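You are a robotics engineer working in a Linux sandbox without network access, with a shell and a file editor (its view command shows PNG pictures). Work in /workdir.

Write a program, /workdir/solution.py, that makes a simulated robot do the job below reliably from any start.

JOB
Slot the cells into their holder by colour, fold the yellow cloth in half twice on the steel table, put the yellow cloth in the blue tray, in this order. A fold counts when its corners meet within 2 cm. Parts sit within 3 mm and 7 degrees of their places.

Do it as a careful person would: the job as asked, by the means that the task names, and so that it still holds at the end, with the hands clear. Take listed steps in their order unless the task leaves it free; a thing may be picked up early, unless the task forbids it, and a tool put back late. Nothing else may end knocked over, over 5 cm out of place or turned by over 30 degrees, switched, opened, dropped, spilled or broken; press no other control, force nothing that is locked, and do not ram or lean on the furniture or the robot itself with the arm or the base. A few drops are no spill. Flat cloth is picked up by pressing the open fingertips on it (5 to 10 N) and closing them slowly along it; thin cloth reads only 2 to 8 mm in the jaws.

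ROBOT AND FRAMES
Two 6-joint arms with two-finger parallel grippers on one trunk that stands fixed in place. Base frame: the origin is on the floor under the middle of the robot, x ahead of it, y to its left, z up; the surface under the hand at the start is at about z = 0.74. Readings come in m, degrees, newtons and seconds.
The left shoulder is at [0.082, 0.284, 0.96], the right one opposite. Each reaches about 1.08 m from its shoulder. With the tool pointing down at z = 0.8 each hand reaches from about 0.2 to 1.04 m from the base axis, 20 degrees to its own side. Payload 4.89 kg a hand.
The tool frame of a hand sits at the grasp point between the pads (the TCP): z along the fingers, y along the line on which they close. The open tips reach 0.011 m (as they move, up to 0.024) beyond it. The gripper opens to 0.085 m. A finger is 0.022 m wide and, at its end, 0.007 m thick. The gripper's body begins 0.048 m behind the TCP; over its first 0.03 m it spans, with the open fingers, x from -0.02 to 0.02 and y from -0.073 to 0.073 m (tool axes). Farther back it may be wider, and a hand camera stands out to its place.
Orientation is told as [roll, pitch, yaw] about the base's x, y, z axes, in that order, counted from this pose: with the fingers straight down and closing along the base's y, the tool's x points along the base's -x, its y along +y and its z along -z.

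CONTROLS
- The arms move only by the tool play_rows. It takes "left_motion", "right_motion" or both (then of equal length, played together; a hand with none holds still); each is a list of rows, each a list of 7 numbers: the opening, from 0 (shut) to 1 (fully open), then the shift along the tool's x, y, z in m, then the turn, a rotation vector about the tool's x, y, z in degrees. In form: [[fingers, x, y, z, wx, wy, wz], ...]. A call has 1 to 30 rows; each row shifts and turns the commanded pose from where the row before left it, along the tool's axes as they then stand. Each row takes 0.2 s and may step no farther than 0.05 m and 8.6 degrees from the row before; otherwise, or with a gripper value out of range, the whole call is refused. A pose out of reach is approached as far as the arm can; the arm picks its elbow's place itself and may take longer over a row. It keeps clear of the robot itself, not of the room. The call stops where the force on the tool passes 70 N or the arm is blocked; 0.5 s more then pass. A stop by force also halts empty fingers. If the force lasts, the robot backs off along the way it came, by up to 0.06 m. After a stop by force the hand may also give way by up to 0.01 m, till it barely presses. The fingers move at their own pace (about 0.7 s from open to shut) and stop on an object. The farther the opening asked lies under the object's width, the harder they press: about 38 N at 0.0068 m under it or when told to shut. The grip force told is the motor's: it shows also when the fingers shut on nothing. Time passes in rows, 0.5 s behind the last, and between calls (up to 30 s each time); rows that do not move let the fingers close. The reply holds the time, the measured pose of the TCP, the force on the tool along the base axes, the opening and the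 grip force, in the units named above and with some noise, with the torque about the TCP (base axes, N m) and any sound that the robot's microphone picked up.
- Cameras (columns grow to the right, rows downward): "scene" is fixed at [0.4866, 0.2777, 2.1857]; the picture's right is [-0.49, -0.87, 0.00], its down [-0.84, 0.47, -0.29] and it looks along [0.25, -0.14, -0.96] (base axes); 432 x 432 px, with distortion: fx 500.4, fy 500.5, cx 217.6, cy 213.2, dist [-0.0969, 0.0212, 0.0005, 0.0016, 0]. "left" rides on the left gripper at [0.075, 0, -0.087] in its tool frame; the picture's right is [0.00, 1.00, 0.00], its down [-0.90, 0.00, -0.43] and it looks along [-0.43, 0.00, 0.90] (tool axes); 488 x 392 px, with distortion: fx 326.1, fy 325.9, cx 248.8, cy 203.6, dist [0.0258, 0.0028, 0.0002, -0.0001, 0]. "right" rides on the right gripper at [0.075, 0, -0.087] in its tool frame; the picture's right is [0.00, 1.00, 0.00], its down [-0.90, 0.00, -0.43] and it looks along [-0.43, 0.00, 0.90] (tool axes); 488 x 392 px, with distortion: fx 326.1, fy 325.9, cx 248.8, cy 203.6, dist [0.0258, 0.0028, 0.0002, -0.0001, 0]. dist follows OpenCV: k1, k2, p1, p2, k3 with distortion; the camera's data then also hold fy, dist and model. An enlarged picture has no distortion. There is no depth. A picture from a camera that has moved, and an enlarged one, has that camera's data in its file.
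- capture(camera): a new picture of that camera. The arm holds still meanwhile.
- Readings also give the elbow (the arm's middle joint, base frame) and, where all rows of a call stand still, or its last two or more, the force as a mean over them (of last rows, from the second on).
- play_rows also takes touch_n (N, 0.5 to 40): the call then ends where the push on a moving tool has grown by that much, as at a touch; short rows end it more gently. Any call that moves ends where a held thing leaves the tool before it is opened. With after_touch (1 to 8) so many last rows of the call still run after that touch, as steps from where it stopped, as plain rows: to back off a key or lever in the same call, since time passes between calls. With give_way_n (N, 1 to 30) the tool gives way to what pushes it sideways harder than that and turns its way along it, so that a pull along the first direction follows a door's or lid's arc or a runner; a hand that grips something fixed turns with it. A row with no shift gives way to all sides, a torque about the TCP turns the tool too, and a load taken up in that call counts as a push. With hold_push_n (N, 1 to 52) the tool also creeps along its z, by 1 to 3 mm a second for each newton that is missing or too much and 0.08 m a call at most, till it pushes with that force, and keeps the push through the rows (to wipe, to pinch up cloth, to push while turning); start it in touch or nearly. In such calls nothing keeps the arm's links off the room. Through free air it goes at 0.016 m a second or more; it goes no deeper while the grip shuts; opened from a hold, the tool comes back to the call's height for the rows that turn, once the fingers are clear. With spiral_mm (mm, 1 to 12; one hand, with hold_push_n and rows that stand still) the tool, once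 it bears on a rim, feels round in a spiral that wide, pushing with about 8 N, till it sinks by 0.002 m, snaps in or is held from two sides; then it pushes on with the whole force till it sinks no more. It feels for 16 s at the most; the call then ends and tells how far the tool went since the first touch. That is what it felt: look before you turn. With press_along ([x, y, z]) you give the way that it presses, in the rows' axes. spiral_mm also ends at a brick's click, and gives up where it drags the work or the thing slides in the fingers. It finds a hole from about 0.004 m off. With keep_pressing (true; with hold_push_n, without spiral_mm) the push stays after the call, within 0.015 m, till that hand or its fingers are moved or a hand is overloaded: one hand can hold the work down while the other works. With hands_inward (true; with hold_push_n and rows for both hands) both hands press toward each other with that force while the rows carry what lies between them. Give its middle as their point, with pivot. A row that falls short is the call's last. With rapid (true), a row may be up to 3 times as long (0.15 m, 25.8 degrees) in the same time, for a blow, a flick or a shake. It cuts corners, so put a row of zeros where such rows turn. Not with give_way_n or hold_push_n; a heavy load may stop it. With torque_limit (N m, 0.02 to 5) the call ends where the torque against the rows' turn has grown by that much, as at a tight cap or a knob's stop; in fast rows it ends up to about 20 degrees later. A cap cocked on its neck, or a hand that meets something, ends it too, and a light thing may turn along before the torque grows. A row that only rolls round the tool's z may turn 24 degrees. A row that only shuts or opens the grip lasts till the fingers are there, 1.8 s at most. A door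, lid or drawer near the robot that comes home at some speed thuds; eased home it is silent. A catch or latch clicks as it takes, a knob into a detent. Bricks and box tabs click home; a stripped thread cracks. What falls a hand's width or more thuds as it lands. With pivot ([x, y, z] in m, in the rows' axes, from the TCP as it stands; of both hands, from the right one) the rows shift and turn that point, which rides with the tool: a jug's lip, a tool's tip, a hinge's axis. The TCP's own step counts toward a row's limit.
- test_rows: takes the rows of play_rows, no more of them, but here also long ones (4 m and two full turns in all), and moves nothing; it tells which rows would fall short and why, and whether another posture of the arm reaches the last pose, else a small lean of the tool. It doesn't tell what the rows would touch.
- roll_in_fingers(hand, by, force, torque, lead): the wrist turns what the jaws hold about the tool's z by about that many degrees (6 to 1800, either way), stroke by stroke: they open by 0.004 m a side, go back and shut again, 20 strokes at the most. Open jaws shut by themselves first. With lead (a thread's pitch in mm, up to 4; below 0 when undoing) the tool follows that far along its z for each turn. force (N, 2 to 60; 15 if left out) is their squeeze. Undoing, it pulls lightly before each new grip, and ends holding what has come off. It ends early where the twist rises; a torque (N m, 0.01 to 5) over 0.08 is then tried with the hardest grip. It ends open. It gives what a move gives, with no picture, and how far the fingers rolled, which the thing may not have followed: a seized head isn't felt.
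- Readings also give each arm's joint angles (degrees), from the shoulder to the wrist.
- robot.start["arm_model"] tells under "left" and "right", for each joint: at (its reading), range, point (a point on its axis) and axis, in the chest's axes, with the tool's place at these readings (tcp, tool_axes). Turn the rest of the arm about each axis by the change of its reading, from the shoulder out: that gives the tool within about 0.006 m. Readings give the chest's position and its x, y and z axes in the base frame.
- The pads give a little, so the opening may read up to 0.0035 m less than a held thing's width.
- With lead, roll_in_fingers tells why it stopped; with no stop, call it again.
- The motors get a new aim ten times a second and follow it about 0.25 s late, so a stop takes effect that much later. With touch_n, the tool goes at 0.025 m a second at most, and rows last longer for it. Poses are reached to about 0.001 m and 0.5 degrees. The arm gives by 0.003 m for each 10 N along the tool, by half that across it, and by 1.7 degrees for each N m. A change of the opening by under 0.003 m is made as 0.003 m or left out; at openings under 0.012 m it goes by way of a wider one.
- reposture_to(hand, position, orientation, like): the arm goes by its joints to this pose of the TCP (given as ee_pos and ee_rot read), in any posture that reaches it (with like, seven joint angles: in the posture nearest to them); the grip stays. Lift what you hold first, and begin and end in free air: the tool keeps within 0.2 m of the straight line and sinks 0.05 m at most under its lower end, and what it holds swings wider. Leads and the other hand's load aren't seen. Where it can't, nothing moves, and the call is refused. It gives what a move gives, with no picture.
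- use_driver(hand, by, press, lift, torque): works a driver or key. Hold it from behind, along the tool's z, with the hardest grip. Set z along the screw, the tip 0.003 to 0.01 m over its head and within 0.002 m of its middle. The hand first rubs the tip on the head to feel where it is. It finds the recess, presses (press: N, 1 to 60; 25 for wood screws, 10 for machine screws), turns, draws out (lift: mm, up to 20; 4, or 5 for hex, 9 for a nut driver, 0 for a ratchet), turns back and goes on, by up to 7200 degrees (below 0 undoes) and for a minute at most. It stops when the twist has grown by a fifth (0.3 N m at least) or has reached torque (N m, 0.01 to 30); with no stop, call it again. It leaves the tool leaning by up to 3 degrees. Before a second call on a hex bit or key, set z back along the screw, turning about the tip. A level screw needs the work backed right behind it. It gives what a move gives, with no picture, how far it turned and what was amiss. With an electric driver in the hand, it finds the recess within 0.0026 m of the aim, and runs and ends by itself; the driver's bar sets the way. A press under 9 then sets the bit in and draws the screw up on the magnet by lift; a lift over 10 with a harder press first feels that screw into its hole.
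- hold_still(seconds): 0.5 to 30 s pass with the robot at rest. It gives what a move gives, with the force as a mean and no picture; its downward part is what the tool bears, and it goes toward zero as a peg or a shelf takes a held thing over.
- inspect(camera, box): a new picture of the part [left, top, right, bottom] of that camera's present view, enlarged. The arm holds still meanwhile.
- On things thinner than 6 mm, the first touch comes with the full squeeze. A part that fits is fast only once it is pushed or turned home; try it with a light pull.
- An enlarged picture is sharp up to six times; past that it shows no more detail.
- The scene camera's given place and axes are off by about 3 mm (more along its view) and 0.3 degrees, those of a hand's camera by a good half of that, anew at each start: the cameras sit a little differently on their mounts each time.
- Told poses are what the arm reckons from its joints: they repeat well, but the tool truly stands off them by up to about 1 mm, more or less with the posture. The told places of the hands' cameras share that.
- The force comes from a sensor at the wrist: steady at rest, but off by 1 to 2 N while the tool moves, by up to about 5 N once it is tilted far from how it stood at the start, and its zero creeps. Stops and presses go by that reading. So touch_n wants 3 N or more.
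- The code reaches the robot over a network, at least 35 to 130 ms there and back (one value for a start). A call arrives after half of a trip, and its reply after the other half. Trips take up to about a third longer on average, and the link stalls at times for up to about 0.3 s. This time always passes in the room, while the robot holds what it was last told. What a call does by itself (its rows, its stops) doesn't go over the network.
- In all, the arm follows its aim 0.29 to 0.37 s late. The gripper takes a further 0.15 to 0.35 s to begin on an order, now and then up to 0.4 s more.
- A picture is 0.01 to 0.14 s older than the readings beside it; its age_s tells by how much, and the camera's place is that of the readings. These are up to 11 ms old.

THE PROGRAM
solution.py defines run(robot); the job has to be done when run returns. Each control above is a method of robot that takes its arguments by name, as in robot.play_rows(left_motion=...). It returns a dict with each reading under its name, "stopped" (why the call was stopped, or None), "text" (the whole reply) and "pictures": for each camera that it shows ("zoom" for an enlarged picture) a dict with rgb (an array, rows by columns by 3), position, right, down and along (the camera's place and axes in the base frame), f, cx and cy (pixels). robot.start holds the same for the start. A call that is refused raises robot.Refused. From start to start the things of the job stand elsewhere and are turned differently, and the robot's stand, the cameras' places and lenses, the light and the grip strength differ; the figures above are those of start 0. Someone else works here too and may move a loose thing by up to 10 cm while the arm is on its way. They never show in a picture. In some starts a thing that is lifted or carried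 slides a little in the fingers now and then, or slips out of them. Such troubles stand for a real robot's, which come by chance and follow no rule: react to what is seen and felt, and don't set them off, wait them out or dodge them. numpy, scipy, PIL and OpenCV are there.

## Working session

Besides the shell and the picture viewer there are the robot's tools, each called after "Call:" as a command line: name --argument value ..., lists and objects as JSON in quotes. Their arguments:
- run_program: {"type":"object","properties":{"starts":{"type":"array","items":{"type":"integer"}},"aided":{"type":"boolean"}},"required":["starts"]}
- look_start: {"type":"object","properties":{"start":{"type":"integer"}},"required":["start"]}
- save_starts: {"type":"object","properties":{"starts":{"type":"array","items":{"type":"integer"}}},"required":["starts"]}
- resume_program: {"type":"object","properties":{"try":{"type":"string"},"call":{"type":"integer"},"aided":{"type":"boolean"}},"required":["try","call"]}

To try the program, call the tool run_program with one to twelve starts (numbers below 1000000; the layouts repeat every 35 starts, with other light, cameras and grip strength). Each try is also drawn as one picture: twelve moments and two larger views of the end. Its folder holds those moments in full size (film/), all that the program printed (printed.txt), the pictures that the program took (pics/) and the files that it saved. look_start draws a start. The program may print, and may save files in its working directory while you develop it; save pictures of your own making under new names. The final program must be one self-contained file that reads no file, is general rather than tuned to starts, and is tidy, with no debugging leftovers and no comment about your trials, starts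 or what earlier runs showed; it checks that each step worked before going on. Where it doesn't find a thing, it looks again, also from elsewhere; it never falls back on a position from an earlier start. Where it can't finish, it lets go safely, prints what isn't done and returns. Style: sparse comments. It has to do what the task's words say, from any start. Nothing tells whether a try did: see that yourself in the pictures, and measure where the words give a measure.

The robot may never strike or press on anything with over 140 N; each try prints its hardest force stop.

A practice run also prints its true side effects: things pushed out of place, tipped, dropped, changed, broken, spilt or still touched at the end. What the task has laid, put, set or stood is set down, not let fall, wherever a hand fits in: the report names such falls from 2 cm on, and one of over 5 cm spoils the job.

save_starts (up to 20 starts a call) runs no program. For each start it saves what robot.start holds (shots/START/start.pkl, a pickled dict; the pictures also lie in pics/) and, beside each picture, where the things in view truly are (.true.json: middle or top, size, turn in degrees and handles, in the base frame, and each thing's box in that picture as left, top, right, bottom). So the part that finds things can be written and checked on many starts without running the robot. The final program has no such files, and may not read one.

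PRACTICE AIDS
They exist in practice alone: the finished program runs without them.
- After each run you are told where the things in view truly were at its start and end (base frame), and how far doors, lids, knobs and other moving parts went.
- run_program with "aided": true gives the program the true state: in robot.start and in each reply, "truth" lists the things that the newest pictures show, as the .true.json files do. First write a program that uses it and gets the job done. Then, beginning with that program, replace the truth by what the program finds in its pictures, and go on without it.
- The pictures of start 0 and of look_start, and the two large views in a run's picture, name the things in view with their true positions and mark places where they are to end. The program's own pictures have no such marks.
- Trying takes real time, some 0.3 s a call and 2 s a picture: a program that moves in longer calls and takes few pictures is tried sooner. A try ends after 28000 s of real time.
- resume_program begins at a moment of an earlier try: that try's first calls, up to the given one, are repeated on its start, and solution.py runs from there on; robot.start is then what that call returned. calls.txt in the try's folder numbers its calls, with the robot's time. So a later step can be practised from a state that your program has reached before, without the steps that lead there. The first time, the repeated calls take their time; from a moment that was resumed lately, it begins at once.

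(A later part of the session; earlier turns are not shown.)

```bash
cd /workdir && cat src/c_bench.py src/e_outline.py dev/dbg.py dev/full.py dev/resume.py dev/x2.py dev/log.sh; ls runs | tail -12; ls runs/029*; tail -8 runs/029*/calls.txt
```

```text
# ---------------------------------------------------------------- the workplace

# Points round the gripper and its camera, in the tool frame.
HULL = np.array(list(itertools.product([0.1], (-0.03, 0.03), (-0.11, -0.065)))
                + list(itertools.product((-0.03, 0.03), (-0.073, 0.073), [-0.05]))
                + list(itertools.product((-0.06, 0.06), (-0.06, 0.06), [-0.2])))


class Bench:
    """Knows where the table, the holder and the tray are."""

    def __init__(self, arms):
        self.arms, self.top = arms, 0.74
        self.edge = self.tray = self.holder = self.tags = None

    def explore(self):
        views = []
        for shift in ((0, 0, 0), (0.05, -0.1, 0.05), (-0.1, 0.1, 0.08)):
            views += self.overview(np.array(shift))
            self.tray = find_tray(views, self.top)
            if self.tray and find_holder(views, self.top):
                break
        else:
            raise Trouble("the tray or the holder is not in sight")
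        self.edge = find_edge(views, self.top, self.tray[0][0] - 0.13)
        self.feel_top([self.edge + 0.035, self.tray[0][1]])
        self.edge = find_edge(views, self.top, self.tray[0][0] - 0.13)
        self.study_holder(views)
        note("bench", self.top, self.edge, self.tray, self.holder)  #dbg

    def overview(self, shift=(0, 0, 0)):
        views = []
        for x, y in ((0.56, 0.2), (0.68, -0.02), (0.62, -0.24)):
            self.arms.move({h: (np.add([x, y + 0.3 * SIDE[h], self.top + 0.38], shift), downward(0, -5), OPEN)
                            for h in HANDS})
            views += [self.arms.look(h) for h in HANDS]
        return views

    def parked(self, hand):
        return np.array([0.5, 0.52 * SIDE[hand], self.top + 0.3]), downward()

    def feel_top(self, xy):
        arms = self.arms
        arms.move({"right": (at(xy, self.top + 0.12), downward(), 0.0)}, {"right": (at(xy, self.top + 0.05), None)})
        if not arms.move({"right": (at(xy, self.top), None)}, step=0.003, touch_n=4):
            raise Trouble("the table is not where it seemed")
        self.top = arms.pose("right")[0][2] - tip_length(0)
        arms.move({"right": (at(xy, self.top + 0.15), None)}, {"right": (*self.parked("right"), OPEN)})

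    def feel_edge(self, y):
        arms, z = self.arms, self.top + 0.012
        arms.move({"right": ([self.edge - 0.035, y, z + 0.1], downward(), 0.0)}, {"right": ([self.edge - 0.035, y, z + 0.025], None)})
        early = arms.move({"right": ([self.edge - 0.03, y, z], None)}, step=0.005, touch_n=5)
        if early or not arms.move({"right": ([self.edge + 0.01, y, z], None)}, step=0.004, touch_n=4):
            raise Trouble("the table's edge is not where it seemed")
        self.edge = arms.pose("right")[0][0] + 0.011
        note("edge", self.edge)  #dbg
        arms.move({"right": ([self.edge - 0.03, y, z], None)}, {"right": ([self.edge - 0.03, y, z + 0.15], None)})

    def study_holder(self, views):
        """Reads the places of the holes and the colours of their tags from close by."""
        z = self.top + HOLDER[2]
        for xy, yaw in find_holder(views, self.top):
            view = self.view_of("left", at(xy, z), 0.24, -5)
            xy, yaw, score = fit_level(view, SLOTS.reshape(-1, 2, 3), xy, z, yaw, 0.014, 6, first=(21, 21, 7), blur=0.001)
            note("holder", xy, yaw, score)  #dbg
            if score > 0.5:
                self.holder = at(xy, z), yaw
                if self.tags is None:
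                    table = table_tone(view, at(xy - [0.05, 0], self.top))
                    self.tags = [cap_tone(view, p, np.eye(3)) - table for p in at(xy, z) + TAGS @ turn("z", yaw).T]
                return
        raise Trouble("the holder's holes cannot be made out")

    def hole(self, slot):
        return self.holder[0] + turn("z", self.holder[1]) @ HOLES[slot]

    def on_holder(self, point, margin=0.0):
        return (np.abs((point - self.holder[0]) @ turn("z", self.holder[1]))[:2] < HOLDER[:2] / 2 + margin).all()

    def allows(self, hand, position, rot):
        """Whether the pose is in reach and clear of the sloping leaflet behind the holder."""
        hull = position + HULL @ rot.T
        limit = self.holder[0][0] + 0.06 + 0.33 * (hull[:, 2] - self.top)
        return self.arms.reaches(hand, position, rot) and (hull[:, 0] < limit).all()

    def view_of(self, hand, point, distance, lean, yaw=0.0):
        pose = self.arms.viewpoint(hand, point, distance, yaw, lean)
        if pose is None:
            raise Trouble("no place to look from")
        self.arms.move({hand: (*pose, OPEN)})
        return self.arms.look(hand)


# ---------------------------------------------------------------- the cloth's outline

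SIZE = 0.315


class Outline:
    """The cloth's rim as points a millimetre apart, counter-clockwise."""

    def __init__(self, points):
        if cv2.contourArea(points, True) < 0:
            points = points[::-1]
        points = ndimage.gaussian_filter1d(points.astype(float), 1.2, 0, mode="wrap")
        points = np.vstack([points, points[:1]])
        run = np.r_[0, np.cumsum(np.linalg.norm(np.diff(points, axis=0), axis=1))]
        self.points = np.stack([np.interp(np.arange(0, run[-1], 0.001), run, axis) for axis in points.T], 1)
        self.area = cv2.contourArea(np.float32(self.points))
        self.middle, self.size, self.yaw = bounds(self.points)

    def __getitem__(self, index):
        return self.points[np.asarray(index) % len(self.points)]

    def stretch(self, start, end):
        return self[np.arange(start, start + (end - start) % len(self.points) + 1)]

    def farthest(self, direction):
        return int(np.argmax(self.points @ direction))

    def bend(self, near, far):
        """At each point, the angle between the rim's runs before and after it."""
        i = np.arange(len(self.points))
        before, after = self[i - near] - self[i - far], self[i + far] - self[i + near]
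        return wrap(np.degrees(np.arctan2(*after.T[::-1]) - np.arctan2(*before.T[::-1])))

    def corners(self):
        """Sharp square tips, each with a mark from 0 to 1 for how like a corner it is."""
        close, wide = self.bend(2, 9), self.bend(4, 34)
        sharp = self.bend(0, 8) + self.bend(0, 24)
        tips = np.flatnonzero((sharp == ndimage.maximum_filter1d(sharp, 35, mode="wrap")) & (sharp > 75))
        marks = np.exp(-((wide - 95) / 36) ** 2) * (0.35 + 0.65 * np.exp(-((close - 88) / 32) ** 2))
        return [(i, marks[i]) for i in tips]

    def hems(self):
        """Pairs of tips that could end one edge of the cloth, the likeliest first."""
        pairs = []
        for (a, first), (b, second) in itertools.permutations(self.corners(), 2):
            rim = self.stretch(a, b)
            length, chord = len(rim) / 1000, np.linalg.norm(rim[-1] - rim[0])
            if chord > 0.13 and length < 1.15 * SIZE:
                hollow = cv2.contourArea(cv2.convexHull(np.float32(rim))) - cv2.contourArea(np.float32(rim))
                fit = np.exp(-((length - 0.95 * SIZE) / 0.09) ** 2 - hollow / length / 0.008)
                handy = 1 + 0.5 * (rim[0] - rim[-1])[1] / chord
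                pairs.append(((first + 0.05) * (second + 0.05) * fit * handy, a, b))
        return sorted(pairs, reverse=True)

    def side(self, start, end, trim=0.15):
        """The line through the rim between two points: a point on it, its direction and its worst wave."""
        rim = self.stretch(start, end)
        rim = rim[int(trim * len(rim)):int((1 - trim) * len(rim)) + 1]
        way = np.linalg.svd(rim - rim.mean(0), full_matrices=False)[2][0]
        way = way * np.sign(way @ (rim[-1] - rim[0]))
        return rim.mean(0), way, np.abs((rim - rim.mean(0)) @ across(way)).max()

    def is_oblong(self, short, long):
        """Whether it is a clean rectangle of about these sizes."""
        excess = np.sort(self.size) - [short, long]
        return bool((excess > [-0.014, -0.04]).all() and (excess < 0.016).all() and self.area > 0.88 * self.size.prod())

    def quad(self, yaw):
        """Where its fitted sides cross: near left, near right, far right and far left, as seen along the yaw."""
        tips = [self.farthest(heading(yaw + 135 + 90 * k)) for k in range(4)]
        lines = [self.side(tips[k - 1], tips[k], 0.12) for k in range(4)]
        return np.array([p + u * ((q - p) @ across(v)) / (u @ across(v))
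                         for (p, u, _), (q, v, _) in zip(lines, lines[1:] + lines[:1])])

    def halfway(self):
        """If it lies flat to beyond its middle: the middles of the side edges, and the way away from the robot."""
        ends = [self.farthest(heading(self.yaw + 180 - 45 * SIDE[h])) for h in HANDS]
        length = np.linalg.norm(self[ends[0]] - self[ends[1]])
        run = int(650 * SIZE)
        lines = self.side(*ends, 0.04), self.side(ends[0] - run, ends[0], 0.05), self.side(ends[1], ends[1] + run, 0.05)
        ahead = across(lines[0][1])
        square = all(abs(line[1] @ lines[0][1]) < 0.06 for line in lines[1:])
        note("  halfway", length, [round(l[2], 4) for l in lines], [round(l[1] @ lines[0][1], 3) for l in lines[1:]], self.area / SIZE ** 2)  #dbg
        if abs(length - SIZE) > 0.012 or not square or max(line[2] for line in lines) > 0.005 or self.area < 0.72 * SIZE ** 2:
            return None
        starts = [self[end] + ahead * ((lines[0][0] - self[end]) @ ahead) / 2 for end in ends]
        middles = [p + way * (SIZE / 2 + (start - p) @ ahead) / (way @ ahead) for (p, way, _), start in zip(lines[1:], starts)]
        return dict(zip(HANDS, middles)), ahead


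import time
np.set_printoptions(precision=4, suppress=True, linewidth=250, legacy="1.25")
CALLS = [0, 0.0]
_call = Arms.call
def _counted(self, name, **args):
    reply = _call(self, name, **args)
    CALLS[0] += 1; CALLS[1] = reply.get("time", CALLS[1])
    return reply
Arms.call = _counted
def note(*a):
    with open("log.txt", "a") as f:
        print(f"[{CALLS[0]} {CALLS[1]:.0f}]", *[round(float(x), 4) if isinstance(x, float) else x for x in a], file=f)
def true_corners(c):
    for t in c.arms.state.get("truth") or []:
        if t["name"] == "yellow cloth":
            return "TRUE " + str(((np.array(t["own_corners"]) - [c.bench.edge, 0, 0.74]) * 1000).round().astype(int).tolist()).replace(" ", "")
    return ""

def run(robot):
    arms = Arms(robot)
    bench = Bench(arms)
    bench.explore()
    try:
        Cells(arms, bench).slot_all()
    except Trouble as t:
        print("GAVE UP", t)
    note("CELLS DONE")
    cloth = Cloth(arms, bench)
    try:
        cloth.fold_and_stow()
    except Trouble as t:
        print("GAVE UP", t)
    arms.look("right")
    note("END", true_corners(cloth))


def resumed(robot, E, Y):
    st = dict(robot.start); st["arm_model"] = {'left': {'point': [[0.06, 0.42, 0.0]]}, 'right': {'point': [[0.06, -0.42, 0.0]]}}
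    pics = {}
    for h in HANDS:
        rep = robot.capture(camera=h); pics[h] = rep["pictures"][h]; st.update(rep)
    st["pictures"] = pics
    robot.start = st
    arms = Arms(robot); bench = Bench(arms)
    for h in HANDS:
        if st[h + "_gripper_force"] > 10: arms.opening[h] = 0.0
    bench.top, bench.edge = 0.7394, E - 0.010
    bench.tray = np.array([E + 0.207, Y - 0.34]), 0.0
    bench.holder = np.array([E + 0.279, Y + 0.31, 0.7654]), 0.0
    return arms, bench
def truth_of(arms, name="yellow cloth"):
    return next((t for t in arms.state.get("truth") or [] if t["name"] == name), None)

def run(robot):
    arms, bench = resumed(robot, 0.58, -0.06)
    c = Cloth(arms, bench)
    c.find = lambda: setattr(c, "middle", np.array([0.75, -0.08])); bench.feel_edge = lambda y: None
    try:
        c.fold_and_stow()
    except Trouble as t:
        print("GAVE UP", t)
    arms.look("right")
    note("END", true_corners(c))
#!/bin/bash
tr -d '\n' < /workdir/runs/$1/log.txt | sed 's/\[\([0-9]* [0-9]*\)\] /\n[\1] /g' | cut -c1-${2:-220}; echo
022_start19
022_start6
023_start1
023_start16
023_start22
023_start6
024_start1
025_start12
026_start12
027_start12
028_start12
029_start12
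calls.txt
film
film.png
log.txt
pics
printed.txt
solution.py
221 392.4 s play_rows
222 395.6 s play_rows
223 395.7 s capture
224 399.8 s play_rows
225 404.8 s play_rows
226 410.1 s play_rows
227 415.0 s play_rows
228 415.1 s capture
```

```bash
cd /workdir && cat src/d_cells.py
```

```text
# ---------------------------------------------------------------- slotting the cells

JAWS = 0.022
GRIP = 0.013
HOVER = 0.06
LEANS = range(0, 36, 5)


class Cell:
    """The middle of the cap's upper face, and the hand's yaw that has the camera on the label's
    side or, if the cell lies, at the cap's end."""

    def __init__(self, origin, yaw, lying=False):
        self.origin, self.yaw, self.lying = origin, yaw, lying

    def turned(self, degrees):
        return Cell(self.origin, self.yaw + degrees, self.lying)

    def tips(self):
        if self.lying:
            return self.origin + at(heading(self.yaw) * (GRIP - CAP / 2), -0.0045)
        return self.origin - GRIP * UP

    def grasp(self, lean, rise=0.0):
        return by_tips(self.tips() + rise * UP, downward(self.yaw, lean), CELL)

    def footprint(self):
        along = np.linspace(0, TALL - CAP, 5) * self.lying
        return self.origin[:2] + along[:, None] * heading(self.yaw)


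class Cells:
    def __init__(self, arms, bench):
        self.arms, self.bench = arms, bench
        self.seen, self.missing = {}, list(range(len(HOLES)))
        self.held = None

    def slot_all(self):
        for _ in range(3):
            for slot in list(self.missing):
                self.slot(slot)
            self.check()
            if not self.missing:
                return
        raise Trouble(f"{len(self.missing)} of the cells are not in their holes")

    def slot(self, slot):
        troubles = 0
        for _ in range(8):
            try:
                if slot not in self.seen:
                    self.survey()
                if slot not in self.seen or self.advance(slot):
                    return
            except Trouble as trouble:
                print("Trying a cell again:", trouble)
                note("TROUBLE", slot, trouble)  #dbg
                self.let_go()
                self.seen.pop(slot, None)
                troubles += 1
                if troubles == 3:
                    return

    def advance(self, slot):
        """Slots the cell or, where no one grip serves for that, sets it down in a better way."""
        cell = self.examine(slot)
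        goal = Cell(self.bench.hole(slot) + 0.03 * UP, self.bench.holder[1])
        direct = [lean for lean in LEANS if self.can("left", cell, lean) and self.can("left", goal, lean)]
        note("slot", slot, cell.origin, cell.yaw, cell.lying, direct[:1], self.room(slot, cell))  #dbg
        if direct and not cell.lying and self.room(slot, cell) > 0:
            self.insert(slot, direct[0], self.pick("left", slot, cell, direct[0], labelled=True))
            self.missing.remove(slot)
            return True
        turns = (0, 180) if cell.lying else (0, 90, 180, 270)
        grips = [(hand, k, lean) for hand in HANDS for lean in LEANS for k in turns if self.can(hand, cell.turned(k), lean)]
        if not grips:
            raise Trouble("a cell is out of reach")
        upright = [g for g in grips if g[1:] == (0, 30)] if cell.lying else []
        hand, k, lean = max(upright or grips, key=lambda g: min(0, self.room(slot, cell.turned(g[1]))))
        self.pick(hand, slot, cell.turned(k), lean)
        if upright:
            self.held = hand, False, lean - 90
            self.seen[slot] = self.put_down((150, -150, 130, -130))
        else:
            self.seen[slot] = self.put_down((k, k - 30, k + 30, k - 60, k + 60)).turned(-k)
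        if hand == "right":
            self.travel(hand, *self.bench.parked(hand))
        return False

    def can(self, hand, cell, lean):
        return all(self.bench.allows(hand, *cell.grasp(lean, rise)) for rise in (0, HOVER))

    def others(self, slot=None):
        return np.vstack([[9.0, 9.0]] + [cell.footprint() for s, cell in self.seen.items() if s != slot])

    def room(self, slot, cell):
        """The gap between the open fingers and the nearest other cell."""
        near = np.abs((self.others(slot) - cell.tips()[:2]) @ turn("z", cell.yaw)[:2, :2])
        return np.linalg.norm(np.maximum(near - [0.011, JAWS / 2 + 0.007], 0), axis=1).min() - 0.009

    def survey(self):
        """Finds the cells that are not yet slotted and tells them apart by the tags' colours."""
        bench, views = self.bench, []
        middle = bench.holder[0]
        for x, ys in ((bench.edge + 0.1, (0.27, 0.09, -0.09, -0.27)), (middle[0] - 0.04, (-0.27, -0.09, 0.09, 0.27))):
            views += [bench.view_of("left", np.array([x, middle[1] + y, bench.top]), 0.36, -10) for y in ys]
        grid = Grid((bench.edge - 0.01, middle[1] - 0.42), (middle[0] + 0.08, middle[1] + 0.42), 0.0015)
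        self.seen = {}
        for height in (TALL, CELL):
            wanted = [slot for slot in self.missing if slot not in self.seen]
            if wanted:
                self.seen.update(self.match(views, grid, height, wanted))

    def match(self, views, grid, height, wanted):
        bench, cells, costs = self.bench, [], []
        spots = [s for s in cap_spots(views, grid, bench.top + height) if not bench.on_holder(s[0], 0.003)]
        for origin, yaw, clarity in spots[:30]:
            near = [v for v in views if v.shows(origin)]
            origin, yaw, score = fit_cap(near, origin, yaw, 0.002, 15, first=5)
            tone = np.median([cap_tone(v, origin, np.eye(3)) - table_tone(v, at(origin, bench.top)) for v in near], 0)
            cells.append(Cell(origin, yaw, height < TALL))
            costs.append([min(unlike(tone, bench.tags[slot]) - 0.5 * clarity + 0.55, 0) for slot in wanted])
        pairs = zip(*linear_sum_assignment(np.reshape(costs, (len(cells), len(wanted)))))
        pairs = list(pairs); note("match", height, [(wanted[j], *cells[i].origin[:2].round(3), round(costs[i][j], 2)) for i, j in pairs])  #dbg
        return {wanted[j]: cells[i] for i, j in pairs if costs[i][j] < 0}

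    def has_colour(self, tone, slot):
        gaps = [unlike(tone, tag) for tag in self.bench.tags]
        return gaps[slot] < min(min(gaps) + 0.2, 0.6)

    def confirm(self, view, slot, cell):
        """Fits the cap in a close picture and checks its colour."""
        origin, yaw, score = fit_cap([view], cell.origin, cell.yaw, 0.007, 16, first=(21, 21, 5))
        tone = cap_tone(view, origin, np.eye(3)) - table_tone(view, at(origin, self.bench.top))
        note("  confirm", origin, yaw, score, tone, unlike(tone, self.bench.tags[slot]))  #dbg
        if score < 0.45 or not self.has_colour(tone, slot):
            raise Trouble("it is not where it was")
        return Cell(origin, yaw, cell.lying)

    def examine(self, slot):
        """Looks at two sides at a time till it is plain where the label or the glass points."""
        cell = self.seen[slot]
        toward = bearing(cell.origin[:2] - [0.06, 0.3])
        aside = wrap(cell.yaw + 45 - toward, 90)
        marks, glass = np.full(4, np.nan), np.zeros(4)
        for angle in (toward + aside, toward + aside - np.copysign(90, aside)):
            pose = self.arms.viewpoint("left", at(cell.origin, self.bench.top + 0.035), 0.185, angle, 15)
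            if pose is None:
                continue
            self.travel("left", *pose, JAWS)
            view = self.arms.zoom("left", cell.origin - 0.01 * UP, 0.055 if cell.lying else 0.03)
            cell = self.confirm(view, slot, cell)
            marks = np.fmax(marks, lettering(view, cell.origin, turn("z", cell.yaw)))
            glass += body_side(view, cell.origin, cell.yaw)
            if not cell.lying and np.nan_to_num(marks).max() > 0.06:
                break
        note("  marks", marks, glass)  #dbg
        self.seen[slot] = cell.turned(90 * np.argmax(glass if cell.lying else np.nan_to_num(marks, nan=0.035)))
        return self.seen[slot]

    def travel(self, hand, position, rot, *opening):
        """Goes to the pose by a way that passes over the cells."""
        here, clear = self.arms.pose(hand)[0], self.bench.top + 0.125
        ways = [{hand: (at(here, clear), None)}] if here[2] < clear - 0.003 else []
        ways.append({hand: (at(position, max(position[2], clear)), rot, *opening)})
        if position[2] < clear:
            ways.append({hand: (position, None)})
        self.arms.move(*ways, rest=1)

    def pick(self, hand, slot, cell, lean, labelled=False):
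        """Takes the cell by its cap; gives how far the fingertips are below its top."""
        arms = self.arms
        if hand == "right":
            self.travel("left", *self.bench.parked("left"))
        self.travel(hand, *cell.grasp(lean, HOVER), JAWS)
        view = arms.zoom(hand, cell.origin - 0.008 * UP, 0.025)
        cell = self.confirm(view, slot, cell)
        note("  label", lettering(view, cell.origin, turn("z", cell.yaw)))  #dbg
        if labelled and not lettering(view, cell.origin, turn("z", cell.yaw))[0] > 0.04:
            raise Trouble("its label is on another side")
        position, rot = cell.grasp(lean)
        arms.move({hand: cell.grasp(lean, GRIP + 0.012)})
        arms.move({hand: (position, rot)}, step=0.005, touch_n=5)
        if arms.pose(hand)[0][2] > position[2] + 0.004:
            raise Trouble("the fingers met something")
        arms.move({hand: (None, None, 0.0)}, rest=1)
        note("  grip", arms.width(hand), arms.force(hand), (arms.pose(hand)[0] - position) @ turn("z", cell.yaw), Rotation.from_matrix(rot.T @ arms.pose(hand)[1]).as_rotvec(degrees=True))  #dbg
        if not 0.008 < arms.width(hand) < 0.014:
            raise Trouble("the fingers missed it")
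        self.held = hand, cell.lying, lean
        del self.seen[slot]
        return GRIP + position[2] - arms.pose(hand)[0][2]

    def put_down(self, yaws):
        """Sets the held cell on a free spot near the table's edge."""
        arms, bench = self.arms, self.bench
        hand, lying, lean = self.held
        y = bench.holder[0][1] + (0 if hand == "left" else -0.1)
        spots = Grid((bench.edge + 0.05, y - 0.08), (bench.edge + (0.07 if lean < 0 else 0.12), y + 0.2), 0.01).xy.reshape(-1, 2)
        gaps = np.linalg.norm(spots[:, None] - self.others(), axis=-1).min(1)
        order = np.argsort(0.01 * np.abs(spots[:, 1] - y) - np.minimum(gaps, 0.12))
        choices = (Cell(at(spot, bench.top + (CELL if lying else TALL)), yaw, lying) for spot in spots[order] for yaw in yaws)
        cell = next((c for c in choices if self.can(hand, c, lean)), None)
        if cell is None:
            raise Trouble("there is no place to set it down")
        self.travel(hand, *cell.grasp(lean, 0.014))
        touched = arms.move({hand: cell.grasp(lean, -0.012)}, step=0.003, touch_n=3.5)
        note("  put", touched, cell.origin, cell.yaw, lean, arms.pose(hand)[0] - cell.grasp(lean)[0])  #dbg
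        if not touched or arms.width(hand) < 0.005:
            raise Trouble("it has left the fingers")
        self.release(hand)
        return cell

    def release(self, hand):
        self.held = None
        self.arms.move({hand: (None, None, JAWS)}, rest=2)
        self.arms.move({hand: (self.arms.pose(hand)[0] + 0.03 * UP, None)}, step=0.015)

    def let_go(self):
        if self.held and self.arms.width(self.held[0]) > 0.005:
            try:
                self.put_down((0, 30, -30, 150, -150))
            except Trouble:
                pass
        self.held = None
        for hand in HANDS:
            if self.arms.pose(hand)[0][2] < self.bench.top + 0.12:
                self.release(hand)
        self.travel("right", *self.bench.parked("right"), OPEN)

    def aim(self, slot, lean, grip):
        """Sees the hole and the held cell in one picture; gives the cell's foot in the tool frame."""
        arms, bench = self.arms, self.bench
        hole, yaw = bench.hole(slot), bench.holder[1]
        self.travel("left", *Cell(hole + (TALL + 0.03) * UP, yaw).grasp(lean))
        position, rot = arms.pose("left")
        if arms.width("left") < 0.005:
            raise Trouble("it has left the fingers")
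        view = arms.zoom("left", hole + 0.036 * UP, 0.038)
        xy, _, score = fit_level(view, SLOTS[slot] - HOLES[slot], hole, hole[2], yaw, 0.005, 0, first=21)
        tag = cap_tone(view, at(xy, hole[2]) + turn("z", yaw) @ (TAGS[slot] - HOLES[slot]), np.eye(3))
        note("  hole", xy - hole[:2], score, unlike(tag * [0, 1, 1], bench.tags[slot] * [0, 1, 1]))  #dbg
        if score < 0.65 or unlike(tag * [0, 1, 1], bench.tags[slot] * [0, 1, 1]) > 0.45:
            return None
        upright = rot @ downward(0, lean).T
        origin = position + rot @ [0, between_fingers(view, position, rot), tip_length(CELL)] + grip * upright[:, 2]
        shift, firm = fit_label(view, origin, upright, upright[:, 0], 0.006)
        way = upright[:, 0]
        note("  held", between_fingers(view, position, rot), shift, firm, arms.width("left"))  #dbg
        if shift < -0.0022:
            way = upright[:, 2]
            shift, firm = fit_label(view, origin, upright, way, 0.011)
            note("  SLID", shift, firm)  #dbg
        bench.holder = bench.holder[0] + at(xy, hole[2]) - hole, yaw
        return (origin + shift * way - TALL * upright[:, 2] - position) @ rot

    def insert(self, slot, lean, grip):
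        arms, bench = self.arms, self.bench
        foot = self.aim(slot, lean, grip)
        if foot is None:
            self.put_down((0, 30, -30))
            bench.study_holder(bench.overview())
            raise Trouble("the holder has moved")
        hole, rot = bench.hole(slot), downward(bench.holder[1], lean)

        def depth():
            position, now = arms.pose("left")
            return hole[2] - (position + now @ foot)[2]

        def miss():  #dbg
            position, now = arms.pose("left"); return (position + now @ foot - hole) * 1000  #dbg
        arms.move({"left": (hole + 0.006 * UP - rot @ foot, rot)}, step=0.02, rest=1)
        note("  near", miss())  #dbg
        touched = arms.move({"left": (hole - 0.024 * UP - rot @ foot, rot)}, step=0.004, touch_n=5)
        note("  insert", touched, miss(), arms.force("left"))  #dbg
        if depth() < 0.015:
            arms.move({"left": (arms.pose("left")[0] - (0.021 - depth()) * UP, None)}, step=0.003, touch_n=10)
            note("  PUSH", miss(), arms.force("left"))  #dbg
        if depth() < 0.012 and arms.width("left") > 0.005:
            arms.call("play_rows", left_motion=[[0.0] * 7] * 3, hold_push_n=8, spiral_mm=3, press_along=(-UP @ rot).tolist())
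            note("  SPIRAL", miss(), arms.force("left"), arms.state["stopped"])  #dbg
        if depth() < 0.012 or arms.width("left") < 0.005:
            raise Trouble("it missed its hole")
        self.release("left")

    def check(self):
        """Looks whether each hole has the cap of its colour standing over it."""
        bench = self.bench
        self.missing = []
        for slots in ((0, 1, 5, 6), (2, 3, 4, 7, 8, 9)):
            tops = [bench.hole(slot) + 0.03 * UP for slot in slots]
            view = bench.view_of("left", np.mean(tops, 0), 0.2, -10)
            table = table_tone(view, at(bench.holder[0] - [0.06, 0, 0], bench.top))
            for slot, top in zip(slots, tops):
                origin, _, score = fit_cap([view], top, bench.holder[1], 0.004, 5, first=(13, 13, 3))
                tone = cap_tone(view, origin, np.eye(3)) - table
                note("  check", slot, origin - top, score, unlike(tone, bench.tags[slot]))  #dbg
                if score < 0.45 or not self.has_colour(tone, slot):
                    self.missing.append(slot)
```

```bash
cd /workdir && cat src/b_sight.py
```

```text
# ---------------------------------------------------------------- fitting shapes to pictures

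def contrast(view, ends, blur):
    """The step in tone across each of the segments; blur is in pixels."""
    image = cv2.GaussianBlur(view.tones, (0, 0), blur)
    px = view.project(ends).astype(np.float32)
    start, run = px[..., :1, :], px[..., 1:, :] - px[..., :1, :]
    normal = run[..., ::-1] * np.float32([-blur, blur]) / (np.linalg.norm(run, axis=-1, keepdims=True) + 1e-6)
    spots = start + np.linspace(0.15, 0.85, 6, dtype=np.float32)[:, None] * run
    steps = read(image, spots + normal) - read(image, spots - normal)
    halves = steps[..., :3, :].mean(-2), steps[..., 3:, :].mean(-2)
    agreed = np.sqrt(np.maximum((halves[0] * halves[1]) @ np.float32([1, 0.5, 0.3]), 0))
    return agreed / (agreed + 0.06)


def search(score, start, spans, first=9, blur=0.0006, finest=0.00035):
    """The best parameters on grids that shrink along with the blur (m) handed to score."""
    best, spans, count = np.array(start, float), np.array(spans, float), np.broadcast_to(first, len(start))
    for _ in range(6):
        axes = [np.linspace(-s, s, n) if s else [0.0] for s, n in zip(spans, count)]
        trials = best + np.array(list(itertools.product(*axes)))
        values = score(trials, max(blur, finest))
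        best = trials[np.argmax(values)]
        spans, count, blur = spans * 2.6 / (count - 1), np.full(len(best), 5), blur * 0.7
    return best, float(values.max())


def ring(length, width):
    """The sides of a level rectangle about the origin."""
    corners = at(np.array([[-1, -1], [1, -1], [1, 1], [-1, 1]]) * [length / 2, width / 2], 0.0)
    return np.stack([corners, np.roll(corners, -1, 0)], 1)


def placed(shape, origins, rots):
    return np.einsum("nij,...j->n...i", rots, shape) + origins.reshape(len(rots), *[1] * (shape.ndim - 1), 3)


def fit_level(view, shape, xy, z, yaw, reach, swing, **options):
    """Fits segments that lie on a level plane; gives their place, turn and score."""
    scale = view.scale(at(xy, z))

    def score(trials, blur):
        ends = placed(shape, at(trials[:, :2], z), turn("z", trials[:, 2:]))
        return (contrast(view, ends, max(0.8, blur * scale)) * view.shows(ends).all(-1)).mean(-1)

    best, value = search(score, [*xy[:2], yaw], [reach, reach, swing], **options)
    return best[:2], best[2], value


def is_cloth(t):
    return (t[..., 2] > 0.6) & (np.abs(t[..., 1] - 0.14 * t[..., 2]) < 0.16)


def is_wood(t):
    return (np.abs(t[..., 2] - 0.65) < 0.33) & (np.abs(t[..., 1] - 0.5 * t[..., 2]) < 0.11)


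def is_blue(t):
    return (t[..., 2] < -0.3) & (t[..., 1] < -0.1)


def disc(radius):
    size = 2 * int(round(radius)) + 1
    return cv2.getStructuringElement(cv2.MORPH_ELLIPSE, (size, size))


def vote(views, grid, z, test):
    """Where most of the views that show a spot of the plane pass the test there."""
    tally = 0
    for view in views:
        tones, shown = grid.picture(view, z)
        tally = tally + shown * (2 * test(tones) - 1)
    return tally > 0


def outlines(mask, grid, closing=0.004, opening=0.003):
    """The outlines of the mask's patches in the base frame, the largest first."""
    mask = cv2.morphologyEx(mask.astype(np.uint8), cv2.MORPH_CLOSE, disc(closing / grid.step))
    mask = cv2.morphologyEx(mask, cv2.MORPH_OPEN, disc(opening / grid.step))
    found = cv2.findContours(mask, cv2.RETR_EXTERNAL, cv2.CHAIN_APPROX_NONE)[0]
    return [grid.place(c[:, 0, ::-1]).astype(np.float32) for c in sorted(found, key=cv2.contourArea, reverse=True)]


def bounds(outline):
    """The middle of the smallest rectangle round the points, its sizes along x and y, and its turn."""
    middle, size, angle = cv2.minAreaRect(np.float32(outline))
    yaw = wrap(angle, 90)
    return np.array(middle), np.array(size if round((angle - yaw) / 90) % 2 == 0 else size[::-1]), yaw


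# ---------------------------------------------------------------- the table and what stands on it

ROOM = Grid((0.35, -0.85), (1.25, 0.85), 0.002)
HOLDER = np.array([0.096, 0.208, 0.026])
HOLES = at([(x, 0.0403 * k) for x in (0.0265, -0.0157) for k in (2, 1, 0, -1, -2)], 0.0)
TAGS = HOLES - [0.0142, 0, 0]
SLOTS = np.concatenate([ring(0.0138, 0.0138)[None] + HOLES[:, None, None],
                        ring(0.010, 0.022)[None] + TAGS[:, None, None]], 1)


def find_edge(views, top, limit):
    """The x of the table's front edge, which lies nearer than the limit."""
    total = count = 0
    for view in views:
        tones, shown = ROOM.picture(view, top)
        shown = ndimage.binary_erosion(shown, iterations=4)
        total = total + shown * np.clip(ndimage.gaussian_filter1d(tones[..., 0], 1.5, 0, order=1), -0.03, 0.03)
        count = count + shown
    x = ROOM.xy[:, 0, 0]
    return float(x[np.argmax(np.abs((total / np.maximum(count, 1)).sum(1)) * (x < limit))])


def find_tray(views, top):
    for outline in outlines(vote(views, ROOM, top + 0.02, is_blue), ROOM, opening=0.012):
        middle, size, yaw = bounds(outline)
        if size.min() > 0.18 and size.max() < 0.3:
            return middle, yaw
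    return None


def find_holder(views, top):
    """Wooden patches of the holder's size, the nearest first."""
    found = [bounds(o) for o in outlines(vote(views, ROOM, top + HOLDER[2], is_wood), ROOM, 0.012, 0.012)]
    found = [(middle + heading(yaw) * (size[0] - HOLDER[0]) / 2, yaw)
             for middle, size, yaw in found if np.abs(size - HOLDER[:2]).max() < 0.04]
    return sorted(found, key=lambda f: f[0][0])


def table_tone(view, point):
    """The tone of the bare table round the point."""
    around = at(Grid(point[:2] - 0.07, point[:2] + 0.07, 0.004).xy, point[2])
    tones = view.sample(around)[view.shows(around)]
    grey = tones[np.abs(tones[:, 1:]).max(1) < 0.2]
    return np.median(grey, 0) if len(grey) else np.array([4.5, 0.0, 0.0])


# ---------------------------------------------------------------- cells

# A cell's frame sits in the middle of its cap's top; the label faces -x.
CELL, CAP, TALL = 0.0122, 0.0113, 0.048
SIDES = at([heading(180 + 90 * k) for k in range(4)], 0.0).round()


def box(upper, lower):
    """The edges of a stretch of the cell, and the normals of the two faces at each."""
    edges, normals = [], []
    for side, after in zip(SIDES, np.roll(SIDES, -1, 0)):
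        a, b = (side - after) * CELL / 2, (side + after) * CELL / 2
        edges += [(a - upper * UP, b - upper * UP), (b - upper * UP, b - lower * UP), (a - lower * UP, b - lower * UP)]
        normals += [(side, UP), (side, after), (side, -UP)]
    return np.array(edges), np.array(normals)


CAP_BOX, GLASS_BOX = box(0, CAP), box(CAP, TALL)
LABEL = ring(0.0052, 0.0111) @ turn("y", 90) + [-0.0063, 0, -0.0171]


def box_score(view, shape, origins, rots, blur):
    ends, normals = placed(shape[0], origins, rots), placed(shape[1], 0 * origins, rots)
    sight = view.origin - ends[:, :, :1]
    facing = (normals * sight).sum(-1).max(-1) / np.linalg.norm(sight[:, :, 0], axis=-1)
    weight = np.clip(facing * 8, 0, 1) * view.shows(ends).all(-1)
    steps = contrast(view, ends, max(0.7, blur * view.scale(origins[0])))
    return (steps * weight).sum(-1) / np.maximum(weight.sum(-1), 5)


def cap_tone(view, origin, rot):
    spots = at(list(itertools.product((-0.0025, 0, 0.0025), repeat=2)), 0.0)
    return np.median(view.sample(origin + spots @ rot.T), 0)


def unlike(a, b):
    return float(np.linalg.norm((np.asarray(a) - b) * [0.6, 1, 0.7]))


def fit_cap(views, origin, yaw, reach, swing, **options):
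    """Fits a cap whose top is level and at the origin's height."""
    def score(trials, blur):
        origins, rots = at(trials[:, :2], origin[2]), turn("z", trials[:, 2:])
        return np.mean([box_score(v, CAP_BOX, origins, rots, blur) for v in views], 0)

    best, value = search(score, [*origin[:2], yaw], [reach, reach, swing], **options)
    return at(best, origin[2]), best[2], value


def cap_spots(views, grid, z):
    """Places on the plane where the views agree on a square of a cap's size, the clearest first."""
    half, span = CELL / 2 / grid.step, np.arange(-8, 9.0)
    total, count = 0, 0
    for view in views:
        tones, shown = grid.picture(view, z)
        shown = ndimage.binary_erosion(shown, iterations=6)
        answers = []
        for yaw in range(0, 90, 15):
            sides = []
            for normal in map(heading, yaw + 90 * np.arange(4)):
                out = span[:, None] * normal[0] + span * normal[1] - half
                along = span[:, None] * normal[1] - span * normal[0]
                kernel = out * np.exp(-out ** 2 / 1.2 - (along / (0.75 * half)) ** 4)
                kernel = np.where(kernel > 0, kernel / kernel[kernel > 0].sum(), kernel / -kernel[kernel < 0].sum())
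                step = cv2.filter2D(tones, -1, kernel.astype(np.float32))
                sides.append(np.log1p(np.sqrt(step ** 2 @ np.float32([1, 0.5, 0.3])) / 0.03))
            answers.append(shown * (np.mean(sides, 0) + np.min(sides, 0)) / 2)
        total, count = total + np.array(answers), count + shown
    total = total / (count + 0.4)
    best = total.max(0)
    peaks = np.argwhere((best == ndimage.maximum_filter(best, int(3 * half))) & (best > 0.9))
    return [(at(grid.place(p), z), 15.0 * total[:, p[0], p[1]].argmax(), best[tuple(p)])
            for p in sorted(peaks, key=lambda p: -best[tuple(p)])]


def lettering(view, origin, rot):
    """For each side of the cell, how much dark print shows where a label would be; nan if unseen."""
    marks = np.full(4, np.nan)
    u, z = np.meshgrid(np.linspace(-0.005, 0.005, 50), np.linspace(-0.0143, -0.0198, 28))
    for k, side in enumerate(SIDES):
        points = origin + (side * CELL / 2 + u[..., None] * np.cross(UP, side) + z[..., None] * UP) @ rot.T
        if rot @ side @ unit(view.origin - points[14, 25]) > 0.22 and view.shows(points).all():
            patch = cv2.GaussianBlur(view.sample(points)[..., 0], (0, 0), 0.8)
            marks[k] = cv2.morphologyEx(patch, cv2.MORPH_BLACKHAT, np.ones((1, 11), np.uint8))[4:-4].mean()
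    return marks


def body_side(view, origin, yaw):
    """For a lying cell, how well its glass fits in each of the four ways that it may point."""
    rots = turn("z", yaw + 90 * np.arange(4)[:, None]) @ turn("y", -90)
    return box_score(view, GLASS_BOX, origin - CELL / 2 * UP + CAP / 2 * rots[:, :, 2], rots, 0.0004)


def between_fingers(view, position, rot):
    """How far along the tool's y the picture shows the middle of the jaws."""
    y = np.arange(-200, 201) * 0.0001
    face = np.array([[(0.011, v, z) for v in y] for z in np.linspace(0.005, 0.012, 10)])
    slope = ndimage.gaussian_filter1d(view.sample(position + face @ rot.T)[..., 0].mean(0), 2, order=1)
    middles, out = np.arange(170, 231), np.arange(72, 140)
    return y[middles[np.argmin([slope[m + out] @ slope[m - out] for m in middles])]]


def fit_label(view, origin, rot, way, reach):
    """How far along the way the held cell's label shows from where it should be."""
    shape = np.concatenate([LABEL, CAP_BOX[0][[0, 2]]]) @ rot.T

    def score(trials, blur):
        return contrast(view, shape + (origin + trials * way)[:, None, None], blur * view.scale(origin)).mean(-1)

    best, value = search(score, [0.0], [reach], first=61, blur=0.0002, finest=0.00015)
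    return best[0], value
```

```bash
cd /workdir && dev/log.sh 029_start12 | tail -32; cat runs/029_start12/printed.txt | tail -30; cat dev/late.py; tail -20 runs/029_start12/calls.txt; ls runs/029_start12/pics | tail
```

```text
[3 316] look [ 0.1618 -0.1009] [0.2476 0.2073] -19.3212 0.6483 TRUE [[214,-52,1],[245,-165,1],[154,-210,1],[99,32,1]]
[3 316]   halfway 0.1809 [0.0217, 0.0229, 0.0356] [-0.319, -0.332] 0.3353
[3 316] spread 1.2529 {'left': (array([0.6707, 0.0064]), -175.80691656294528, -90), 'right': (array([ 0.7167, -0.1834]), 18.20464835083129, -90)}
[5 322]   agreed 0.9762
[8 330]   widths [0.0023, 0.002]
[9 334]   widths [0.0023, 0.002]
[10 335]   stretch 0.2269 5.7
[11 340]   widths [0.0023, 0.002]
[15 352] look [ 0.2033 -0.0184] [0.2696 0.319 ] -3.3015 0.9412 TRUE [[79,147,2],[60,-163,1],[282,-172,5],[284,87,2]]
[15 352]   halfway 0.3095 [0.0017, 0.0015, 0.0017] [-0.001, 0.019] 0.8158
[15 352]   halfway 0.3095 [0.0017, 0.0015, 0.0017] [-0.001, 0.019] 0.8158
[15 352] first {'left': (array([0.8063, 0.1223]), -93.20390721777113), 'right': (array([ 0.7904, -0.1603]), 86.79609278222887)}
[17 356]   agreed 0.9452
[20 364]   widths [0.0023, 0.0023]
[21 368]   widths [0.0023, 0.0023]
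[22 372]   widths [0.0023, 0.0023]
[26 382] look [ 0.1183 -0.0324] [0.1605 0.3224] -0.2224 0.9743 TRUE [[40,127,8],[38,-185,1],[43,-190,1],[46,122,5]]
[26 382]   ends [[0.1983 0.1274] [0.0405 0.1286]] -90.4304 [0.3194 0.3182]
[26 382] slide [ 0.6882 -0.0314] -0.4304 [0.7043956452266142, -0.03899999999999998] 90.4304
[33 396] look [ 0.1392 -0.0394] [0.317 0.16 ] -0.2239 0.9691 TRUE [[-22,-119,-5],[286,-120,1],[291,-115,1],[-19,-110,-6]]
[33 396]   ends [[-0.0234  0.0401] [-0.0271 -0.1171]] -0.2572 [0.3194 0.3182]
[33 396] fold -0.0385 [0.0234 0.0271]
[35 405] TROUBLE a hand fell short of its goal
[38 415] END TRUE [[-23,-117,-5],[286,-120,1],[291,-115,1],[-20,-110,-6]]

Trying the cloth again: a hand fell short of its goal
GAVE UP a hand fell short of its goal
import sys,glob,os
sys.path.insert(0,'/workdir/dev')
import cv2,numpy as np
# late.py out cols scale run:from:to ...
out,cols,scale=sys.argv[1],int(sys.argv[2]),float(sys.argv[3]); ims=[]
for a in sys.argv[4:]:
    run,*r=a.split(':'); lo,hi=int(r[0]),int(r[1]) if len(r)>1 else 99999
    for f in sorted(glob.glob(f'/workdir/runs/{run}/pics/*.png'),key=lambda f:int(os.path.basename(f).split('_')[0])):
        n=int(os.path.basename(f).split('_')[0])
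        if lo<=n<=hi:
            im=cv2.resize(cv2.imread(f),(int(488*scale),int(392*scale)),interpolation=cv2.INTER_AREA); cv2.putText(im,run[4:]+' '+os.path.basename(f)[:-4],(3,13),0,0.45,(0,255,0),1); ims.append(im)
while len(ims)%cols: ims.append(0*ims[0])
cv2.imwrite(out,np.vstack([np.hstack(ims[i:i+cols]) for i in range(0,len(ims),cols)]))
209 358.2 s play_rows
210 364.5 s play_rows
211 368.4 s play_rows
212 372.0 s play_rows
213 375.3 s play_rows
214 378.4 s play_rows
215 381.5 s play_rows
216 381.6 s capture
217 384.6 s play_rows
218 385.9 s play_rows
219 390.4 s play_rows
220 391.5 s play_rows
221 392.4 s play_rows
222 395.6 s play_rows
223 395.7 s capture
224 399.8 s play_rows
225 404.8 s play_rows
226 410.1 s play_rows
227 415.0 s play_rows
228 415.1 s capture
242_right.json
242_right.png
244_left.json
244_left.png
254_right.json
254_right.png
262_right.json
262_right.png
268_right.json
268_right.png
```

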